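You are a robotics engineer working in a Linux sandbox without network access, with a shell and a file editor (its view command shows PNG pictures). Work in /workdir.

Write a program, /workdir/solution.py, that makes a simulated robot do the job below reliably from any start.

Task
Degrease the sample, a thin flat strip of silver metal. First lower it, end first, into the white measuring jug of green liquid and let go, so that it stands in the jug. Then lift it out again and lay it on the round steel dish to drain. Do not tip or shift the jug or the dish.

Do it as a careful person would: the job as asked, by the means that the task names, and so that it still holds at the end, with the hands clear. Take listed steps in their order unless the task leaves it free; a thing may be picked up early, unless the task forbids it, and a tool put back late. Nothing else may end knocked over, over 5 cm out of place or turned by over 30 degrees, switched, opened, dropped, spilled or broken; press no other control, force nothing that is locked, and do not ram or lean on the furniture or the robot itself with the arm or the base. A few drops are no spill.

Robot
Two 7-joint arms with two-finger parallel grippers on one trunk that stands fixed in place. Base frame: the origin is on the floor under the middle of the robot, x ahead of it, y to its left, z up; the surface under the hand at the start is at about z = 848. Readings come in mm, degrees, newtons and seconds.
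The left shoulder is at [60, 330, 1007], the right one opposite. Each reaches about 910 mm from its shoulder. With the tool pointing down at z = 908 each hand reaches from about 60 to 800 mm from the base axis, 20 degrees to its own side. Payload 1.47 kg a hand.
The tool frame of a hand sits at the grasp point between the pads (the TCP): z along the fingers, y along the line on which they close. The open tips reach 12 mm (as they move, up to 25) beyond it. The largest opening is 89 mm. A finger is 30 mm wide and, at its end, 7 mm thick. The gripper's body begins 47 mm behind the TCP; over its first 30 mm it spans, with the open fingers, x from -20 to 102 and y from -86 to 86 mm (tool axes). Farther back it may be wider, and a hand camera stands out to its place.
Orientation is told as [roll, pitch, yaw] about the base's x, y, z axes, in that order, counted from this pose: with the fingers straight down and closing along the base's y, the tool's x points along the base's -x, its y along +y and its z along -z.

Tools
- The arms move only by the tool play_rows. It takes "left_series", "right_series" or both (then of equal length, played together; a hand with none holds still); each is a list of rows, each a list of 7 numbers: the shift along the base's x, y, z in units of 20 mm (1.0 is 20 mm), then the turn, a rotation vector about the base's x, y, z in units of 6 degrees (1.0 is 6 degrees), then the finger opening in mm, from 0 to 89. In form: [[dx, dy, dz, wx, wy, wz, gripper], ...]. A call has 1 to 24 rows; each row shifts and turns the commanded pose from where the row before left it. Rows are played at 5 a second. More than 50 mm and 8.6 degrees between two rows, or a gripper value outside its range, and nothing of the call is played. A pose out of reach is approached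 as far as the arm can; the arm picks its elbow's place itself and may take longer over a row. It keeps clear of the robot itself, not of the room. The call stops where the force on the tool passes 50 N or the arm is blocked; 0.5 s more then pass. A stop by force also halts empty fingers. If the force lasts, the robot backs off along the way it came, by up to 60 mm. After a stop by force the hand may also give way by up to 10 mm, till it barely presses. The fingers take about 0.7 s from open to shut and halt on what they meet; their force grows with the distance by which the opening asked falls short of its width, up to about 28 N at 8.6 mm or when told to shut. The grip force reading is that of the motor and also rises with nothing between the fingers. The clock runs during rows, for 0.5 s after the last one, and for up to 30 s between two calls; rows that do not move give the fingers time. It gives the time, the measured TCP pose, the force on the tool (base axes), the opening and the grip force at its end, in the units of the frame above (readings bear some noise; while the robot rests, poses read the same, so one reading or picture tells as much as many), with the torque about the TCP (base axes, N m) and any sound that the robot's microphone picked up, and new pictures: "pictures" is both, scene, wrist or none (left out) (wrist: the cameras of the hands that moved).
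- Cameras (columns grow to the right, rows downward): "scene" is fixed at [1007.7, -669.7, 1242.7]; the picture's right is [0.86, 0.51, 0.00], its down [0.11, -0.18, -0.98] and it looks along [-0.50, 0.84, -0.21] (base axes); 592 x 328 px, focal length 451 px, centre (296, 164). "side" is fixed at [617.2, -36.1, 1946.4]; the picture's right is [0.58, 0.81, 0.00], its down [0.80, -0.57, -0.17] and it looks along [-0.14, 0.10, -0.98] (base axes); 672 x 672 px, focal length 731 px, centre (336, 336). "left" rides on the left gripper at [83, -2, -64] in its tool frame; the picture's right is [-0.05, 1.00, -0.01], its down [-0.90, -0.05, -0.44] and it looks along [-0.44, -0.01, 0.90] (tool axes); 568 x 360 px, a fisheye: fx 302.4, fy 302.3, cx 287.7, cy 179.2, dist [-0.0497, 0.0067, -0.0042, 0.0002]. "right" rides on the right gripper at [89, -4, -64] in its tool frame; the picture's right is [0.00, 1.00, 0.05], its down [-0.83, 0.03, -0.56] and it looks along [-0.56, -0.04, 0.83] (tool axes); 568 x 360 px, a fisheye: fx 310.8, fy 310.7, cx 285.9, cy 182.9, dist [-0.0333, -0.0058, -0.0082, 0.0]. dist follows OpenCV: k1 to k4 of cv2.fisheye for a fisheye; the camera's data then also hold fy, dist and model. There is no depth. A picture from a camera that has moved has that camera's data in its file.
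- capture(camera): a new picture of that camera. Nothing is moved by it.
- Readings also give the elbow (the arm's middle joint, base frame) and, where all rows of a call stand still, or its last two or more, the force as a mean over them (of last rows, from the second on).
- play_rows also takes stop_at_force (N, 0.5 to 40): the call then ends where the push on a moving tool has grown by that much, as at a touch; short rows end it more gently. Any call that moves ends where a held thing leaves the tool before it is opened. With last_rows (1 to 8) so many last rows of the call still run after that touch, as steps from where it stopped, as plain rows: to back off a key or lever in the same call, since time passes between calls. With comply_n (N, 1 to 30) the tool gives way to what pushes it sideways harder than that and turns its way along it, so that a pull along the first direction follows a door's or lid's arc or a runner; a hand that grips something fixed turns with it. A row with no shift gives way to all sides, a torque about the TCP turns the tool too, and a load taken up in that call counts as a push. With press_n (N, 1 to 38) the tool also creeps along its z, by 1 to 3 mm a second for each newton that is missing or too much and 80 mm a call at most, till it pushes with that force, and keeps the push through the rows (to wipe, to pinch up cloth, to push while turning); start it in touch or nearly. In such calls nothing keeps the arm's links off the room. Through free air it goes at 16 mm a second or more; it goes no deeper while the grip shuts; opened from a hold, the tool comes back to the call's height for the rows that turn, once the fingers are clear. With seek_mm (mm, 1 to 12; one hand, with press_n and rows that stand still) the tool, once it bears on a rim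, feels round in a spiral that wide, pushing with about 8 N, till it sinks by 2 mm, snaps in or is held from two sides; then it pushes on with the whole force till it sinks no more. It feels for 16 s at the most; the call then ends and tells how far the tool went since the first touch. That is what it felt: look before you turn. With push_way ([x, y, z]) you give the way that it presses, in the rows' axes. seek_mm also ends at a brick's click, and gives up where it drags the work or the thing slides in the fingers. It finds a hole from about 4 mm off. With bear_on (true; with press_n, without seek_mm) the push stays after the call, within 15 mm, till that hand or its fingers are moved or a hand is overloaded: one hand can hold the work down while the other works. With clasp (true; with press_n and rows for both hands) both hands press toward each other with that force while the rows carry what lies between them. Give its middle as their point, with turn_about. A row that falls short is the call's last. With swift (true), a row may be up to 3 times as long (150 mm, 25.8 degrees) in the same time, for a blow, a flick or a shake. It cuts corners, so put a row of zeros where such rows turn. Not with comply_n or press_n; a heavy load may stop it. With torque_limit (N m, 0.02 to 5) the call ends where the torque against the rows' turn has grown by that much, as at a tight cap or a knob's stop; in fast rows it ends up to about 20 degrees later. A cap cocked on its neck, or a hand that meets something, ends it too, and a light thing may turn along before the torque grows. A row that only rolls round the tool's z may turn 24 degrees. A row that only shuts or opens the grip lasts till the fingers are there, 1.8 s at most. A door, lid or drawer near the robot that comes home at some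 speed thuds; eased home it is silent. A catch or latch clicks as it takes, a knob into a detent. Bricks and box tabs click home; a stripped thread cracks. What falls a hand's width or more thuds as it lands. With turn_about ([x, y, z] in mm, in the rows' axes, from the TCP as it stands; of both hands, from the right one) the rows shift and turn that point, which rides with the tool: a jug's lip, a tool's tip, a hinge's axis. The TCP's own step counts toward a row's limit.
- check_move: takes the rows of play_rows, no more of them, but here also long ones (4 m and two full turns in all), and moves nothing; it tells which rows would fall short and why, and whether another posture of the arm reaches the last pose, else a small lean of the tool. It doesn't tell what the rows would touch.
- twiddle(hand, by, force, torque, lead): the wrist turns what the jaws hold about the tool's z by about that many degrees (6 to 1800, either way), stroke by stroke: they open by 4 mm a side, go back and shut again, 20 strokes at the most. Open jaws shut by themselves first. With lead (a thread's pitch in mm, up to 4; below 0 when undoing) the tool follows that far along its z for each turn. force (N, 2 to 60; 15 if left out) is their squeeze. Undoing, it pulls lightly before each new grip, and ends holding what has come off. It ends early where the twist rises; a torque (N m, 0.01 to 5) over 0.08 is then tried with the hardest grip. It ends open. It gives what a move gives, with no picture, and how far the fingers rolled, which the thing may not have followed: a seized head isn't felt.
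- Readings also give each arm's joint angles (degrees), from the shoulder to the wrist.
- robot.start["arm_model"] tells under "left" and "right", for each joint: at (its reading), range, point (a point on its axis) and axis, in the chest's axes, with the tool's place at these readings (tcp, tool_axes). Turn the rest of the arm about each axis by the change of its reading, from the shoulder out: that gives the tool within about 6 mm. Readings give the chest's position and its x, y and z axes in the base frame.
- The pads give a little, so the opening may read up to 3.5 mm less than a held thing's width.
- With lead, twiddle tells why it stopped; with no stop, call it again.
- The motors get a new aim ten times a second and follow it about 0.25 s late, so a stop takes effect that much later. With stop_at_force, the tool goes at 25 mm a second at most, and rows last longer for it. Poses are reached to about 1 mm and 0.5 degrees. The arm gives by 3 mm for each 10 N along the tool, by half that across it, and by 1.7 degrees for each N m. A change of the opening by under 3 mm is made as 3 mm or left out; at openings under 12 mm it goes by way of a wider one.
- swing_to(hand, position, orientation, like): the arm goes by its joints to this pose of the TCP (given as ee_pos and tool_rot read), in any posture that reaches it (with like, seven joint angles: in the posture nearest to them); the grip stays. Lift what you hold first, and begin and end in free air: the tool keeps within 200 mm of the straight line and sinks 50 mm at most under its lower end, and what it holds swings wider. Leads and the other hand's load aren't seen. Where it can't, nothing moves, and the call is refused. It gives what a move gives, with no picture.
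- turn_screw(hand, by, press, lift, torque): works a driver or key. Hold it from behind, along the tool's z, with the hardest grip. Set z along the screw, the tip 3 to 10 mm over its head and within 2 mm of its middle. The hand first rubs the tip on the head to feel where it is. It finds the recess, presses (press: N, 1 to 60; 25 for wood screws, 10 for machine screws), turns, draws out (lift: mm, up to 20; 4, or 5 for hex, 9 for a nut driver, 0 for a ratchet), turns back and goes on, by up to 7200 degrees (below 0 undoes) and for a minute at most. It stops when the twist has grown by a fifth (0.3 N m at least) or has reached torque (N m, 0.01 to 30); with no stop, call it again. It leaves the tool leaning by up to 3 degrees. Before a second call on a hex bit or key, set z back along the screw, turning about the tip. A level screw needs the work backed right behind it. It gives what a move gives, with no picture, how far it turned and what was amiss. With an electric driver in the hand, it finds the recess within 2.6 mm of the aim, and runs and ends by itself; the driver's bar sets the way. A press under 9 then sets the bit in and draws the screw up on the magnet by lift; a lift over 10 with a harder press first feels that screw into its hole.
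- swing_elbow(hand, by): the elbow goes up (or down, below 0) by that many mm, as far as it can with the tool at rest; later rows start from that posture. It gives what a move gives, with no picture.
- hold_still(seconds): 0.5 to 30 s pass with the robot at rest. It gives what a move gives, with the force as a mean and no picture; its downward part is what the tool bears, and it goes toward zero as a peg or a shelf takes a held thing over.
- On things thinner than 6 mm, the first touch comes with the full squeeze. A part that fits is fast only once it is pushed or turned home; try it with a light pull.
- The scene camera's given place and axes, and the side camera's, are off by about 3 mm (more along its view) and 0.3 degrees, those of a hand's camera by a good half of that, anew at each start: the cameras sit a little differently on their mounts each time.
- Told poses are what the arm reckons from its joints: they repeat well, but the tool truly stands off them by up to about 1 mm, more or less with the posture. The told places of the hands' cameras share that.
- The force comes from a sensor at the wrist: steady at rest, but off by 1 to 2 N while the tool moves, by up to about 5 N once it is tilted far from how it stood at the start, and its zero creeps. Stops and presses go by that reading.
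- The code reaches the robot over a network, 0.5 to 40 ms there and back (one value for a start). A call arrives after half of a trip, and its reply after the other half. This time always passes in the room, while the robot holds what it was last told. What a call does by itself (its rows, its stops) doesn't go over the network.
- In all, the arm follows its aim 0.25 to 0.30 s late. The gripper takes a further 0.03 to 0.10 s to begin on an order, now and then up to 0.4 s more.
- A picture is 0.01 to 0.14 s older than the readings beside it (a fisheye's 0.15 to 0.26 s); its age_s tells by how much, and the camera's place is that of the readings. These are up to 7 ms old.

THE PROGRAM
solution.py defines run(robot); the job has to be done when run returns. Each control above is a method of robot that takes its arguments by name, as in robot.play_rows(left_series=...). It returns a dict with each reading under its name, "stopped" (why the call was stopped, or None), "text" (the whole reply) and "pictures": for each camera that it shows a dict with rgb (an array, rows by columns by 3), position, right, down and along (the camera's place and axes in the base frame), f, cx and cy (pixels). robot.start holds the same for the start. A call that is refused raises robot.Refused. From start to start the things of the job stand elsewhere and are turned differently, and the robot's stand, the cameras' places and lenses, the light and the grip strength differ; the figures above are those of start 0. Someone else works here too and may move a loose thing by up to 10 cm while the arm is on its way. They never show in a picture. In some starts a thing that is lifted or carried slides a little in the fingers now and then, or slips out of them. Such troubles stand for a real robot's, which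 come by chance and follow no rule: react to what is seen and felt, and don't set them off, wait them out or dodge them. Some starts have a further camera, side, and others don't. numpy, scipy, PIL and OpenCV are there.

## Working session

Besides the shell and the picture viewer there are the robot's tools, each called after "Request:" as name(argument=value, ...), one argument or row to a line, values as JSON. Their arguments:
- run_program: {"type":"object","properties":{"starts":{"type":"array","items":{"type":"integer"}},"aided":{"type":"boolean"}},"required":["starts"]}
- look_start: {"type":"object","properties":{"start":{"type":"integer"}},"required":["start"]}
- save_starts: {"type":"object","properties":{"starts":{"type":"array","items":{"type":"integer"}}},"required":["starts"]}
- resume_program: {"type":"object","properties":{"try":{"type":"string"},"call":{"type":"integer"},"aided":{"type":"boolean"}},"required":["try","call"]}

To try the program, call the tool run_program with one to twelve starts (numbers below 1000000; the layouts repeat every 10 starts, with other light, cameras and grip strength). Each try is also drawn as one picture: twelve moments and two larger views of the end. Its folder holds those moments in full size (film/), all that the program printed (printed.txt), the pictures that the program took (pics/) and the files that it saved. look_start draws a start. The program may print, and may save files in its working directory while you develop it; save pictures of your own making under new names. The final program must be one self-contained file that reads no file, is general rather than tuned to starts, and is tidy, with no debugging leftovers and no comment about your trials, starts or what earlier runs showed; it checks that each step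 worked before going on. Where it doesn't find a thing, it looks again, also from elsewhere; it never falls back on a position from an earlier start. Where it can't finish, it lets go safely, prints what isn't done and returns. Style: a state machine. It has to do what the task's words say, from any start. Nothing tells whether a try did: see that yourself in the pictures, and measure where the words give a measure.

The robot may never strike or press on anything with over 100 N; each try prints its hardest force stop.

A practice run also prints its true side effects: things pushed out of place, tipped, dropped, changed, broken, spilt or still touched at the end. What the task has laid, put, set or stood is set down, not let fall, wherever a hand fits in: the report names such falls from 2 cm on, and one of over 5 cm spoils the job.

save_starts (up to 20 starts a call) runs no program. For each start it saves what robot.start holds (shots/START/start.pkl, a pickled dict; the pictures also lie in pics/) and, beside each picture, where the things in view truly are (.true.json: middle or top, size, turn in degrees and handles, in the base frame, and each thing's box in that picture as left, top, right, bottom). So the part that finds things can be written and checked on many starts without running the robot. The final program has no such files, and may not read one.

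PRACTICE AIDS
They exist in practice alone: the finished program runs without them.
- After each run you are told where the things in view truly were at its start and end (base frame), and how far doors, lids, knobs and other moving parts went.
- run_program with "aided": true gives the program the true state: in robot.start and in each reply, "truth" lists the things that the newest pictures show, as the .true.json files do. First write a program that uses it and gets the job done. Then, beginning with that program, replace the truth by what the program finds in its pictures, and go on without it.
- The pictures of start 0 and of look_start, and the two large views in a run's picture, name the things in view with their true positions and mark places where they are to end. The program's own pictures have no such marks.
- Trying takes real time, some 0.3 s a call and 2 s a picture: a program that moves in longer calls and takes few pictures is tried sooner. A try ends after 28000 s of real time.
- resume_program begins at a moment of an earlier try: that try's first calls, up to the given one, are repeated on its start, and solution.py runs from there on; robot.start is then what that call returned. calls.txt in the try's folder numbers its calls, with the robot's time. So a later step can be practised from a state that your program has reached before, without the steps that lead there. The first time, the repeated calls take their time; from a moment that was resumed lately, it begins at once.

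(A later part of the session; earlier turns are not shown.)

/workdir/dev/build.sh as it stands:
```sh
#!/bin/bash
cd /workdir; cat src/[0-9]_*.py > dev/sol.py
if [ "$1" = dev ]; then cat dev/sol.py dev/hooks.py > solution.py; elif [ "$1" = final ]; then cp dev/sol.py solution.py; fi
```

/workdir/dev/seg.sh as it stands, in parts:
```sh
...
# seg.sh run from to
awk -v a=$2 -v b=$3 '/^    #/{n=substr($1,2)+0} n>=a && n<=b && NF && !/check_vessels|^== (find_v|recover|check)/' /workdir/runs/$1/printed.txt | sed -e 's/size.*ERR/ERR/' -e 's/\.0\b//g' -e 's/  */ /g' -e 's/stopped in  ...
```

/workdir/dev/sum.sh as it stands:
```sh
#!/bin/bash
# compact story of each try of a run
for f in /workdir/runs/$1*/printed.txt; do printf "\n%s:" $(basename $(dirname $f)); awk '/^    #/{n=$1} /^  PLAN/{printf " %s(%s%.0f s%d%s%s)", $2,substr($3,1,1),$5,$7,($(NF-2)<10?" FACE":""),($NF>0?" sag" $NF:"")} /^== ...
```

```bash
cd /workdir && bash dev/sum.sh 025 500 | sed 's/ Done: ;.*//' | grep -v '^$'; for s in 301 302; do grep -B2 -A1 "!! moved jug" runs/025_start$s/printed.txt | sed -e 's/size.*ERR/ERR/' -e 's/\.0\b//g' -e 's/  */ /g' -e 's/stopped in row.*/STOP/' | cut -c1-130; done
```

```text
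025_start283: take(r8 s0) #30 TAKE: GONE; take(r8 s0) dip(r8 s0) take(r4 s0) lay(r2 s1) #138
025_start300: take(r8 s0) #33 TAKE: GONE; take(r8 s0) dip(r8 s3) take(l9 s30) lay(l2 s32) #128 LAY: slid; lay(l2 s63) #168
025_start301: take(r8 s0) #39 TAKE: slipped; take(r11 s0) #64 TAKE: slipped; take(r11 s0) dip(r13 s-2) take(l6 s15) #137 !! moved jug [614, -153, 906] -> [617, -157, 906]; #138 TAKE: slipped; take(l5 s15) lay(l3 s17) #201
025_start302: take(l6 s0) dip(l7 s1) #67 !! moved jug [721, 56, 908] -> [725, 55, 908]; take(l4 s0) lay(l1 s0) #122
025_start303: take(r4 s0) #31 TAKE: GONE; take(r4 s0) dip(r5 s0) take(r3 s0) lay(r2 s0) #144
025_start304: take(r16 s0) dip(r17 s0) take(r14 s35) restand(l999 s-180) lay(r7 s36) #109 LAY: the hand has met something on its way; lay(r2 s83) #160
025_start305: take(r12 s0) dip(r12 s0) take(r11 s25) lay(r6 s24) #135
025_start306: take(l12 s0) #34 TAKE: GONE; take(l12 s0) dip(l14 s1) take(r14 s40) restand(l999 s-180) lay(r3 s45) #156
025_start307: take(l7 s0) dip(l8 s0) take(l5 s15) lay(l2 s15) #134
025_start308: take(l9 s0) dip(l8 s2) take(r4 s0) lay(r2 s1) #131
025_start309: take(r6 s0) #35 TAKE: GONE; take(l6 s0) dip(l6 s2) take(l3 s15) lay(l1 s15) #154
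025_start314: take(r18 s0) dip(r19 s0) take(r15 s35) restand(l999 s-180) lay(r8 s37) #129
 #136 258s play_ l [ 619.9 -156. 990.2] F[0.1 0. 0.2] g40/21.7 bar [622, -156, 923] y-1 t75 rel [56.2 -0.4 36.9] 
 #137 259s play_ l [ 619.8 -155.6 1002.3] F[ 0.1 0.1 -2.3] g40/21.6 bar [622, -156, 935] y-1 t75 rel [56.2 -0.8 37. ] 
 !! moved jug [614, -153, 906] -> [617, -157, 906]
 #138 261s play_ l [ 619.9 -156.1 1045.3] F[0.3 0. 0.7] g0/17 bar [623, -167, 924] y-12 t77 rel [101.9 -11.5 65.8] STOP
 #66 101s play_ l [ 716. 58.6 1009.8] F[ 0.3 -1.1 -3. ] g40/27.9 bar [725, 53, 946] y150 t80 rel [-60.9 0.4 21.7] 
 #67 104s play_ l [716.1 58.7 989.1] F[ 0.1 -1. -0.9] g40/28.4 bar [724, 53, 926] y151 t79 rel [-60.2 0.9 21.2] STOP
 !! moved jug [721, 56, 908] -> [725, 55, 908]
 #68 106s play_ l [716.1 58.7 989.1] F[ 0.2 -1.1 -0.5] g53.6/0 bar [728, 51, 924] y153 t72 
```

```bash
cd /workdir && bash dev/build.sh final && python -c "import solution" && wc -l solution.py && grep -nE "truth|pickle|open\(|DEV|print\(" solution.py | cut -c1-140
```

```text
1684 solution.py
1321:                print(f"{state.name}: {setback}")
1347:            print("The strip is nowhere to be seen.")
1472:            print("Done: the strip has stood in the jug and now lies on the dish.")
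1474:            print("Not done:" + ("" if self.dipped else " standing the strip in the jug, and"),
```

Request:
run_program(
  starts=[400,401,402,403,404,405,406,407,408,409],
)

```text
start 400: the program ran to its end; ended at 263 s after 165 calls; force stops 0; side effects: none; picture: runs/026_start400/film.png
truly, at the start (base frame, mm): marked flat bar middle [425.0, -7.0, 851.0], turned -1.0 degrees; measuring jug middle [638.0, -18.0, 903.0], turned 27.0 degrees; steel parts dish middle [794.0, 87.0, 869.0], turned 111.0 degrees; sanding block middle [570.0, -299.0, 863.0], turned -78.0 degrees
truly, at the end (base frame, mm): marked flat bar middle [785.0, 92.0, 880.0], turned -29.0 degrees; measuring jug middle [639.0, -17.0, 903.0], turned 27.0 degrees; steel parts dish middle [794.0, 87.0, 869.0], turned 111.0 degrees; sanding block middle [570.0, -299.0, 863.0], turned -78.0 degrees
TAKE: the strip has slipped out of the fingers
Done: the strip has stood in the jug and now lies on the dish.

start 401: the program ran to its end; ended at 238 s after 149 calls; force stops 0; side effects: none; picture: runs/026_start401/film.png
truly, at the start (base frame, mm): marked flat bar middle [389.0, -45.0, 854.0], turned 72.0 degrees; measuring jug middle [614.0, -153.0, 906.0], turned 3.0 degrees; steel parts dish middle [748.0, 98.0, 872.0], turned -62.0 degrees
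truly, at the end (base frame, mm): marked flat bar middle [725.0, 87.0, 885.0], turned 29.0 degrees; measuring jug middle [614.0, -154.0, 906.0], turned 3.0 degrees; steel parts dish middle [748.0, 98.0, 872.0], turned -62.0 degrees; sanding block middle [596.0, -283.0, 866.0], turned -94.0 degrees
LAY: the strip has slid in the fingers
Done: the strip has stood in the jug and now lies on the dish.

start 402: the program ran to its end; ended at 181 s after 120 calls; force stops 0; side effects: none; picture: runs/026_start402/film.png
truly, at the start (base frame, mm): marked flat bar middle [357.0, -94.0, 855.0], turned 26.0 degrees; measuring jug middle [721.0, 56.0, 908.0], turned -26.0 degrees; steel parts dish middle [575.0, 172.0, 873.0], turned -21.0 degrees; sanding block middle [562.0, -245.0, 867.0], turned 0.0 degrees
truly, at the end (base frame, mm): marked flat bar middle [587.0, 169.0, 885.0], turned -15.0 degrees; measuring jug middle [722.0, 56.0, 908.0], turned -26.0 degrees; steel parts dish middle [575.0, 172.0, 873.0], turned -21.0 degrees; sanding block middle [562.0, -245.0, 867.0], turned 0.0 degrees
Done: the strip has stood in the jug and now lies on the dish.

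start 403: the program ran to its end; ended at 222 s after 159 calls; force stops 0; side effects: none; picture: runs/026_start403/film.png
truly, at the start (base frame, mm): marked flat bar middle [443.0, -157.0, 857.0], turned -42.0 degrees; measuring jug middle [799.0, -232.0, 909.0], turned -35.0 degrees; steel parts dish middle [626.0, -108.0, 875.0], turned -77.0 degrees
truly, at the end (base frame, mm): marked flat bar middle [639.0, -104.0, 886.0], turned -165.0 degrees; measuring jug middle [799.0, -232.0, 909.0], turned -36.0 degrees; steel parts dish middle [626.0, -108.0, 875.0], turned -77.0 degrees
TAKE: the strip has slipped out of the fingers
Done: the strip has stood in the jug and now lies on the dish.

start 404: the program ran to its end; ended at 209 s after 132 calls; force stops 0; side effects: none; picture: runs/026_start404/film.png
truly, at the start (base frame, mm): marked flat bar middle [536.0, -274.0, 853.0], turned 52.0 degrees; measuring jug middle [842.0, -142.0, 905.0], turned 35.0 degrees; steel parts dish middle [833.0, 115.0, 871.0], turned -155.0 degrees
truly, at the end (base frame, mm): marked flat bar middle [853.0, 125.0, 884.0], turned -150.0 degrees; measuring jug middle [843.0, -142.0, 905.0], turned 35.0 degrees; steel parts dish middle [833.0, 115.0, 871.0], turned -155.0 degrees
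Done: the strip has stood in the jug and now lies on the dish.

start 405: the program ran to its end; ended at 257 s after 163 calls; force stops 0; side effects: none; picture: runs/026_start405/film.png
truly, at the start (base frame, mm): marked flat bar middle [601.0, -205.0, 851.0], turned -53.0 degrees; measuring jug middle [729.0, 66.0, 903.0], turned 48.0 degrees; steel parts dish middle [852.0, -44.0, 869.0], turned 177.0 degrees
truly, at the end (base frame, mm): marked flat bar middle [870.0, -40.0, 882.0], turned 15.0 degrees; measuring jug middle [730.0, 66.0, 903.0], turned 48.0 degrees; steel parts dish middle [851.0, -44.0, 869.0], turned 177.0 degrees
TAKE: the strip is no longer where it was
Done: the strip has stood in the jug and now lies on the dish.

start 406: the program ran to its end; ended at 218 s after 131 calls; force stops 0; side effects: none; picture: runs/026_start406/film.png
truly, at the start (base frame, mm): marked flat bar middle [422.0, -134.0, 852.0], turned -147.0 degrees; measuring jug middle [645.0, -226.0, 904.0], turned -51.0 degrees; steel parts dish middle [853.0, -7.0, 870.0], turned -33.0 degrees
truly, at the end (base frame, mm): marked flat bar middle [872.0, 3.0, 883.0], turned -150.0 degrees; measuring jug middle [646.0, -226.0, 904.0], turned -51.0 degrees; steel parts dish middle [853.0, -7.0, 870.0], turned -33.0 degrees
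Done: the strip has stood in the jug and now lies on the dish.

start 407: the program ran to its end; ended at 298 s after 192 calls; force stops 0; side effects: none; picture: runs/026_start407/film.png
truly, at the start (base frame, mm): marked flat bar middle [482.0, -85.0, 849.0], turned 175.0 degrees; measuring jug middle [650.0, -162.0, 901.0], turned -125.0 degrees; steel parts dish middle [740.0, 180.0, 867.0], turned -174.0 degrees; sanding block middle [553.0, -254.0, 861.0], turned -92.0 degrees
truly, at the end (base frame, mm): marked flat bar middle [731.0, 174.0, 878.0], turned -150.0 degrees; measuring jug middle [650.0, -161.0, 901.0], turned -127.0 degrees; steel parts dish middle [740.0, 180.0, 867.0], turned -174.0 degrees; sanding block middle [553.0, -254.0, 861.0], turned -92.0 degrees
TAKE: the strip has slipped out of the fingers
TAKE: the strip has slipped out of the fingers
Done: the strip has stood in the jug and now lies on the dish.

start 408: the program ran to its end; ended at 201 s after 132 calls; force stops 0; side effects: none; picture: runs/026_start408/film.png
truly, at the start (base frame, mm): marked flat bar middle [732.0, 144.0, 861.0], turned -151.0 degrees; measuring jug middle [788.0, -86.0, 914.0], turned 143.0 degrees; steel parts dish middle [606.0, 11.0, 879.0], turned -49.0 degrees; wire brush middle [581.0, 180.0, 879.0], turned -161.0 degrees
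truly, at the end (base frame, mm): marked flat bar middle [620.0, 13.0, 891.0], turned 13.0 degrees; measuring jug middle [788.0, -86.0, 914.0], turned 143.0 degrees; steel parts dish middle [606.0, 11.0, 879.0], turned -49.0 degrees; lift table pump handle middle [279.0, -407.0, 795.0], turned to 0.0 degrees (shut 0.0, open 40.0); wire brush middle [581.0, 180.0, 879.0], turned -161.0 degrees
truly, parts that move: lift table pump handle turns from 0 (shut) to 40 (open) degrees: 0 at the start, 0 to 0 on the way, 0 at the end
Done: the strip has stood in the jug and now lies on the dish.

start 409: the program ran to its end; ended at 250 s after 151 calls; force stops 0; side effects: none; picture: runs/026_start409/film.png
truly, at the start (base frame, mm): marked flat bar middle [508.0, -116.0, 849.0], turned -145.0 degrees; measuring jug middle [614.0, 33.0, 901.0], turned -24.0 degrees; steel parts dish middle [736.0, 262.0, 867.0], turned 0.0 degrees; sanding block middle [609.0, -182.0, 861.0], turned -95.0 degrees
truly, at the end (base frame, mm): marked flat bar middle [727.0, 255.0, 878.0], turned -135.0 degrees; measuring jug middle [614.0, 33.0, 901.0], turned -24.0 degrees; steel parts dish middle [736.0, 262.0, 867.0], turned 0.0 degrees
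TAKE: the strip is no longer where it was
Done: the strip has stood in the jug and now lies on the dish.
```

View /workdir/runs/026_start401/film.png

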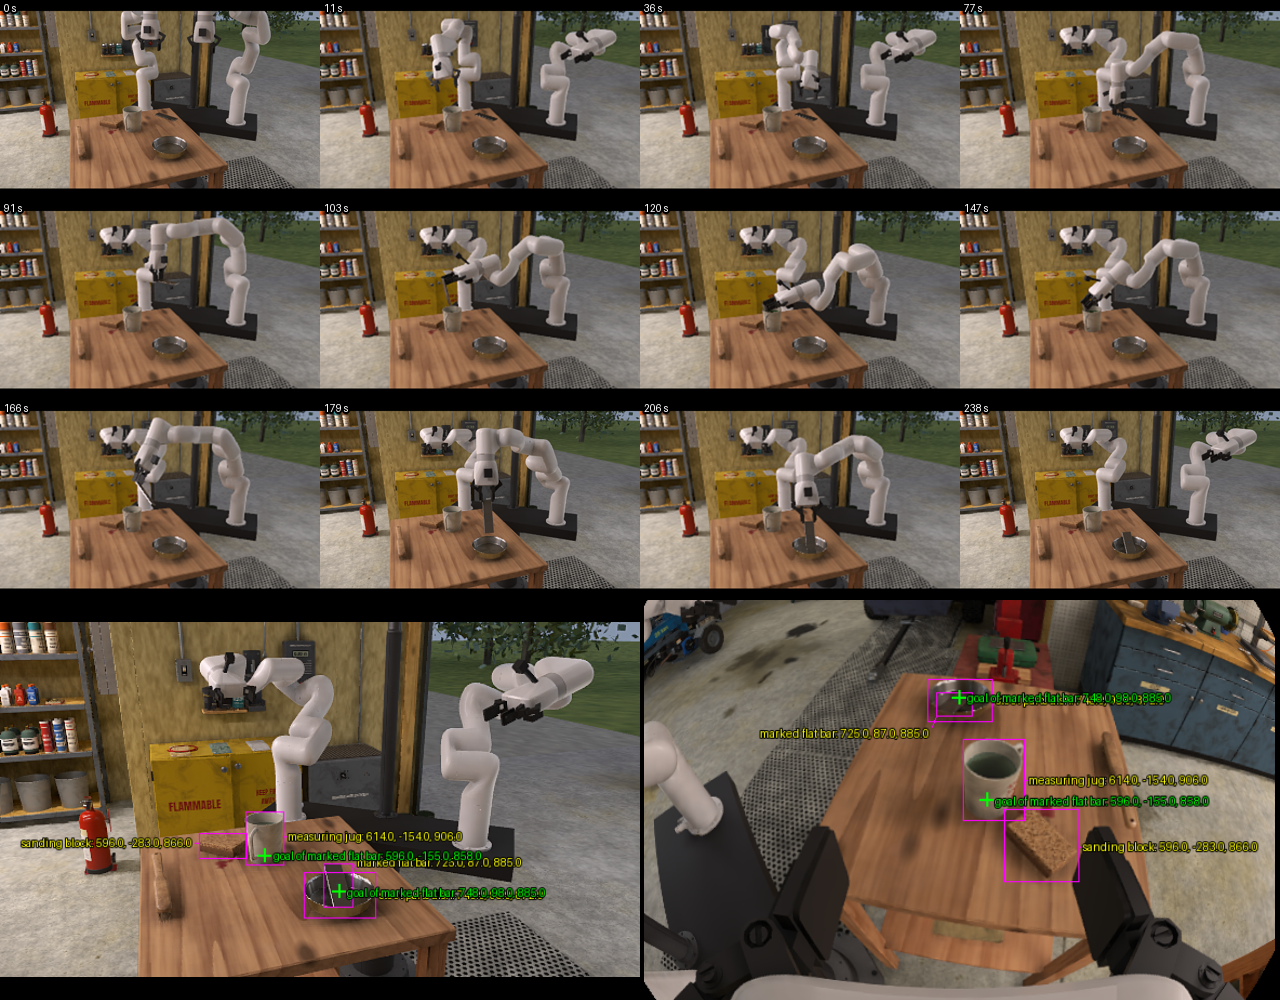

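Request:
run_program(
  starts=[510,511,512,513,514,515,516,517,518,519],
)

```text
start 510: the program ran to its end; ended at 309 s after 181 calls; force stops 0; side effects: none; picture: runs/027_start510/film.png
truly, at the start (base frame, mm): marked flat bar middle [425.0, -7.0, 851.0], turned -1.0 degrees; measuring jug middle [638.0, -18.0, 903.0], turned 27.0 degrees; steel parts dish middle [794.0, 86.0, 869.0], turned 111.0 degrees
truly, at the end (base frame, mm): marked flat bar middle [780.0, 90.0, 881.0], turned -15.0 degrees; measuring jug middle [638.0, -18.0, 903.0], turned 27.0 degrees; steel parts dish middle [794.0, 86.0, 869.0], turned 111.0 degrees; sanding block middle [570.0, -299.0, 863.0], turned -78.0 degrees
TAKE: the strip is no longer where it was
LAY: the strip has slid in the fingers
Done: the strip has stood in the jug and now lies on the dish.

start 511: the program ran to its end; ended at 391 s after 222 calls; force stops 0; side effects: none; picture: runs/027_start511/film.png
truly, at the start (base frame, mm): marked flat bar middle [389.0, -45.0, 854.0], turned 72.0 degrees; measuring jug middle [614.0, -153.0, 906.0], turned 3.0 degrees; steel parts dish middle [748.0, 98.0, 872.0], turned -62.0 degrees
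truly, at the end (base frame, mm): marked flat bar middle [733.0, 94.0, 884.0], turned 15.0 degrees; measuring jug middle [612.0, -157.0, 906.0], turned -1.0 degrees; steel parts dish middle [748.0, 98.0, 872.0], turned -62.0 degrees
TAKE: the strip is no longer where it was
DIP: the strip has slipped out of the fingers
Done: the strip has stood in the jug and now lies on the dish.

start 512: the program ran to its end; ended at 182 s after 120 calls; force stops 0; side effects: none; picture: runs/027_start512/film.png
truly, at the start (base frame, mm): marked flat bar middle [357.0, -94.0, 855.0], turned 26.0 degrees; measuring jug middle [721.0, 56.0, 908.0], turned -26.0 degrees; steel parts dish middle [575.0, 172.0, 873.0], turned -21.0 degrees
truly, at the end (base frame, mm): marked flat bar middle [590.0, 176.0, 885.0], turned 15.0 degrees; measuring jug middle [721.0, 56.0, 908.0], turned -26.0 degrees; steel parts dish middle [575.0, 172.0, 873.0], turned -21.0 degrees; sanding block middle [562.0, -245.0, 867.0], turned 0.0 degrees
Done: the strip has stood in the jug and now lies on the dish.

start 513: the program ran to its end; ended at 177 s after 122 calls; force stops 0; side effects: none; picture: runs/027_start513/film.png
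truly, at the start (base frame, mm): marked flat bar middle [443.0, -157.0, 857.0], turned -42.0 degrees; measuring jug middle [799.0, -232.0, 909.0], turned -35.0 degrees; steel parts dish middle [626.0, -108.0, 875.0], turned -77.0 degrees
truly, at the end (base frame, mm): marked flat bar middle [642.0, -105.0, 886.0], turned -165.0 degrees; measuring jug middle [799.0, -232.0, 909.0], turned -35.0 degrees; steel parts dish middle [626.0, -108.0, 875.0], turned -77.0 degrees
Done: the strip has stood in the jug and now lies on the dish.

start 514: the program ran to its end; ended at 303 s after 194 calls; force stops 0; side effects: none; picture: runs/027_start514/film.png
truly, at the start (base frame, mm): marked flat bar middle [536.0, -274.0, 853.0], turned 52.0 degrees; measuring jug middle [842.0, -142.0, 905.0], turned 35.0 degrees; steel parts dish middle [833.0, 115.0, 871.0], turned -155.0 degrees
truly, at the end (base frame, mm): marked flat bar middle [824.0, 121.0, 882.0], turned 150.0 degrees; measuring jug middle [843.0, -142.0, 905.0], turned 35.0 degrees; steel parts dish middle [833.0, 115.0, 871.0], turned -155.0 degrees
TAKE: the strip has slipped out of the fingers
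LAY: the hand has fallen short of its goal
Done: the strip has stood in the jug and now lies on the dish.

start 515: the program ran to its end; ended at 217 s after 136 calls; force stops 0; side effects: none; picture: runs/027_start515/film.png
truly, at the start (base frame, mm): marked flat bar middle [601.0, -205.0, 851.0], turned -53.0 degrees; measuring jug middle [729.0, 66.0, 903.0], turned 48.0 degrees; steel parts dish middle [852.0, -44.0, 869.0], turned 177.0 degrees
truly, at the end (base frame, mm): marked flat bar middle [868.0, -34.0, 882.0], turned -149.0 degrees; measuring jug middle [730.0, 66.0, 903.0], turned 48.0 degrees; steel parts dish middle [851.0, -44.0, 869.0], turned 178.0 degrees
Done: the strip has stood in the jug and now lies on the dish.

start 516: the program ran to its end; ended at 322 s after 189 calls; force stops 0; side effects: none; picture: runs/027_start516/film.png
truly, at the start (base frame, mm): marked flat bar middle [422.0, -134.0, 852.0], turned -147.0 degrees; measuring jug middle [645.0, -226.0, 904.0], turned -51.0 degrees; steel parts dish middle [853.0, -7.0, 870.0], turned -33.0 degrees
truly, at the end (base frame, mm): marked flat bar middle [869.0, 3.0, 882.0], turned 30.0 degrees; measuring jug middle [645.0, -226.0, 904.0], turned -51.0 degrees; steel parts dish middle [852.0, -7.0, 870.0], turned -33.0 degrees
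TAKE: the strip has slipped out of the fingers
TAKE: the strip has slipped out of the fingers
Done: the strip has stood in the jug and now lies on the dish.

start 517: the program ran to its end; ended at 274 s after 178 calls; force stops 0; side effects: none; picture: runs/027_start517/film.png
truly, at the start (base frame, mm): marked flat bar middle [482.0, -85.0, 849.0], turned 175.0 degrees; measuring jug middle [650.0, -162.0, 901.0], turned -125.0 degrees; steel parts dish middle [740.0, 180.0, 867.0], turned -174.0 degrees; sanding block middle [553.0, -254.0, 861.0], turned -92.0 degrees
truly, at the end (base frame, mm): marked flat bar middle [724.0, 162.0, 880.0], turned -135.0 degrees; measuring jug middle [651.0, -162.0, 901.0], turned -125.0 degrees; steel parts dish middle [740.0, 180.0, 867.0], turned -174.0 degrees; sanding block middle [553.0, -254.0, 861.0], turned -92.0 degrees
TAKE: the strip is no longer where it was
LAY: the strip has slid in the fingers
Done: the strip has stood in the jug and now lies on the dish.

start 518: the program ran to its end; ended at 316 s after 230 calls; force stops 0; side effects: none; picture: runs/027_start518/film.png
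truly, at the start (base frame, mm): marked flat bar middle [732.0, 144.0, 861.0], turned -151.0 degrees; measuring jug middle [788.0, -86.0, 914.0], turned 143.0 degrees; steel parts dish middle [606.0, 11.0, 879.0], turned -49.0 degrees
truly, at the end (base frame, mm): marked flat bar middle [610.0, -3.0, 891.0], turned -74.0 degrees; measuring jug middle [788.0, -86.0, 914.0], turned 143.0 degrees; steel parts dish middle [606.0, 11.0, 879.0], turned -49.0 degrees; lift table pump handle middle [279.0, -407.0, 795.0], turned to 0.0 degrees (shut 0.0, open 40.0); wire brush middle [566.0, 179.0, 879.0], turned -153.0 degrees
truly, parts that move: lift table pump handle turns from 0 (shut) to 40 (open) degrees: 0 at the start, 0 to 0 on the way, 0 at the end
TAKE: the strip is no longer where it was
TAKE: the hand has met something on its way
TAKE: the hand has met something on its way
TAKE: the hand has met something on its way
Done: the strip has stood in the jug and now lies on the dish.

start 519: the program ran to its end; ended at 212 s after 129 calls; force stops 0; side effects: none; picture: runs/027_start519/film.png
truly, at the start (base frame, mm): marked flat bar middle [509.0, -116.0, 849.0], turned -145.0 degrees; measuring jug middle [614.0, 33.0, 901.0], turned -24.0 degrees; steel parts dish middle [736.0, 262.0, 867.0], turned 0.0 degrees; sanding block middle [609.0, -182.0, 861.0], turned -95.0 degrees
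truly, at the end (base frame, mm): marked flat bar middle [725.0, 252.0, 879.0], turned -135.0 degrees; measuring jug middle [613.0, 31.0, 901.0], turned -23.0 degrees; steel parts dish middle [736.0, 262.0, 867.0], turned 0.0 degrees
Done: the strip has stood in the jug and now lies on the dish.
```

View /workdir/runs/027_start518/film.png

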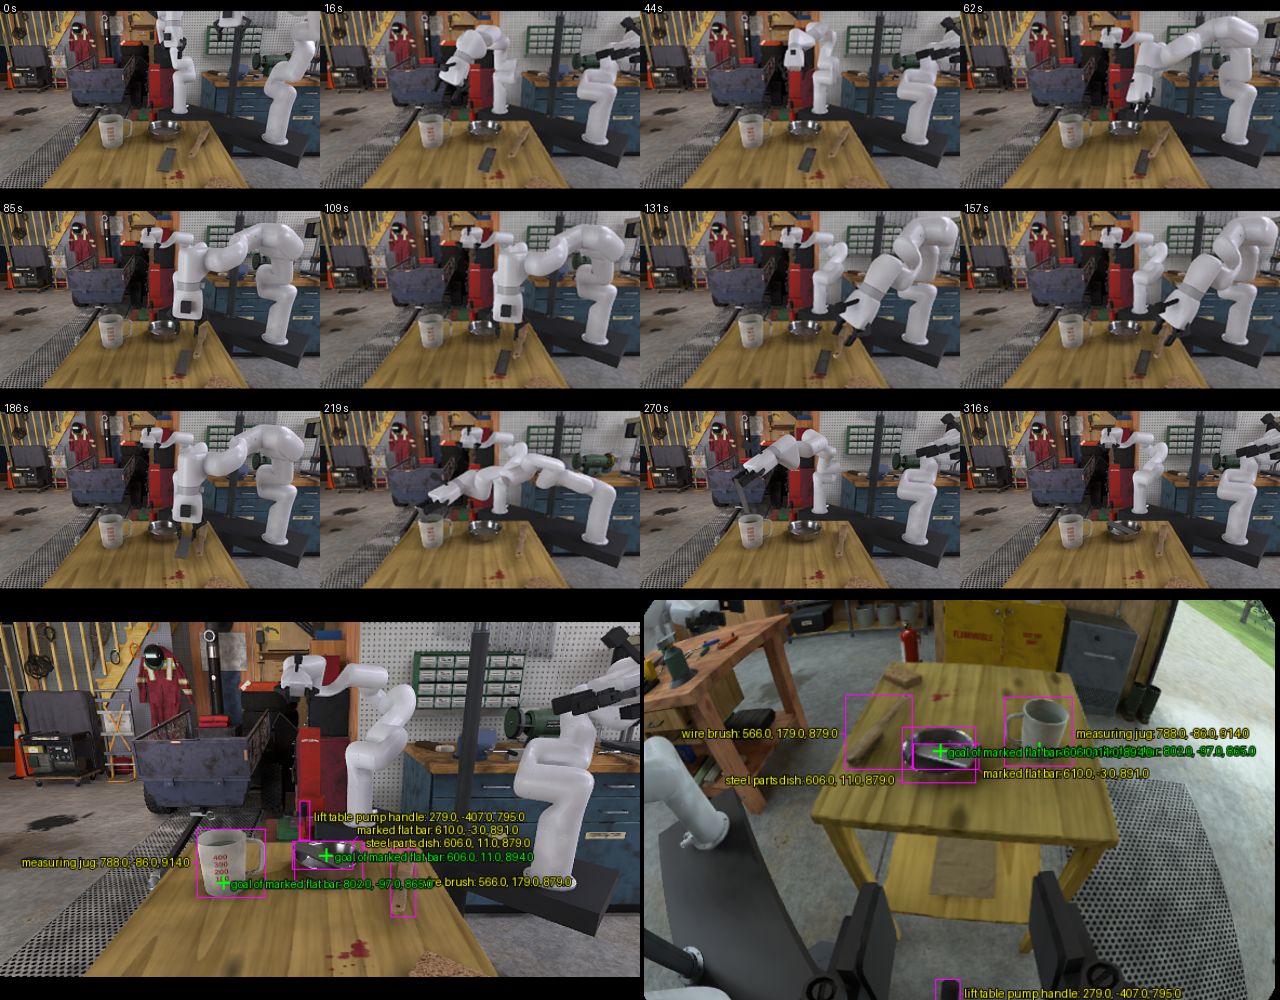

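```bash
cd /workdir && cat src/[0-9]_*.py | cmp - solution.py && echo "solution.py = final build" && ls -l --time-style=full-iso solution.py runs/026_start400/printed.txt | cut -c23- && grep -ciE "truth|pickle|debug|TODO" solution.py; grep -l "slipped out" runs/02[67]*/printed.txt | wc -l; cat runs/02[67]*/printed.txt | sort | uniq -c
```

```text
solution.py = final build
nt   110 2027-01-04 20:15:01.288948698 +0000 runs/026_start400/printed.txt
nt 78721 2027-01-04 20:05:00.629848210 +0000 solution.py
0
6
      1 DIP: the strip has slipped out of the fingers
     20 Done: the strip has stood in the jug and now lies on the dish.
      1 LAY: the hand has fallen short of its goal
      3 LAY: the strip has slid in the fingers
      3 TAKE: the hand has met something on its way
      7 TAKE: the strip has slipped out of the fingers
      6 TAKE: the strip is no longer where it was
```

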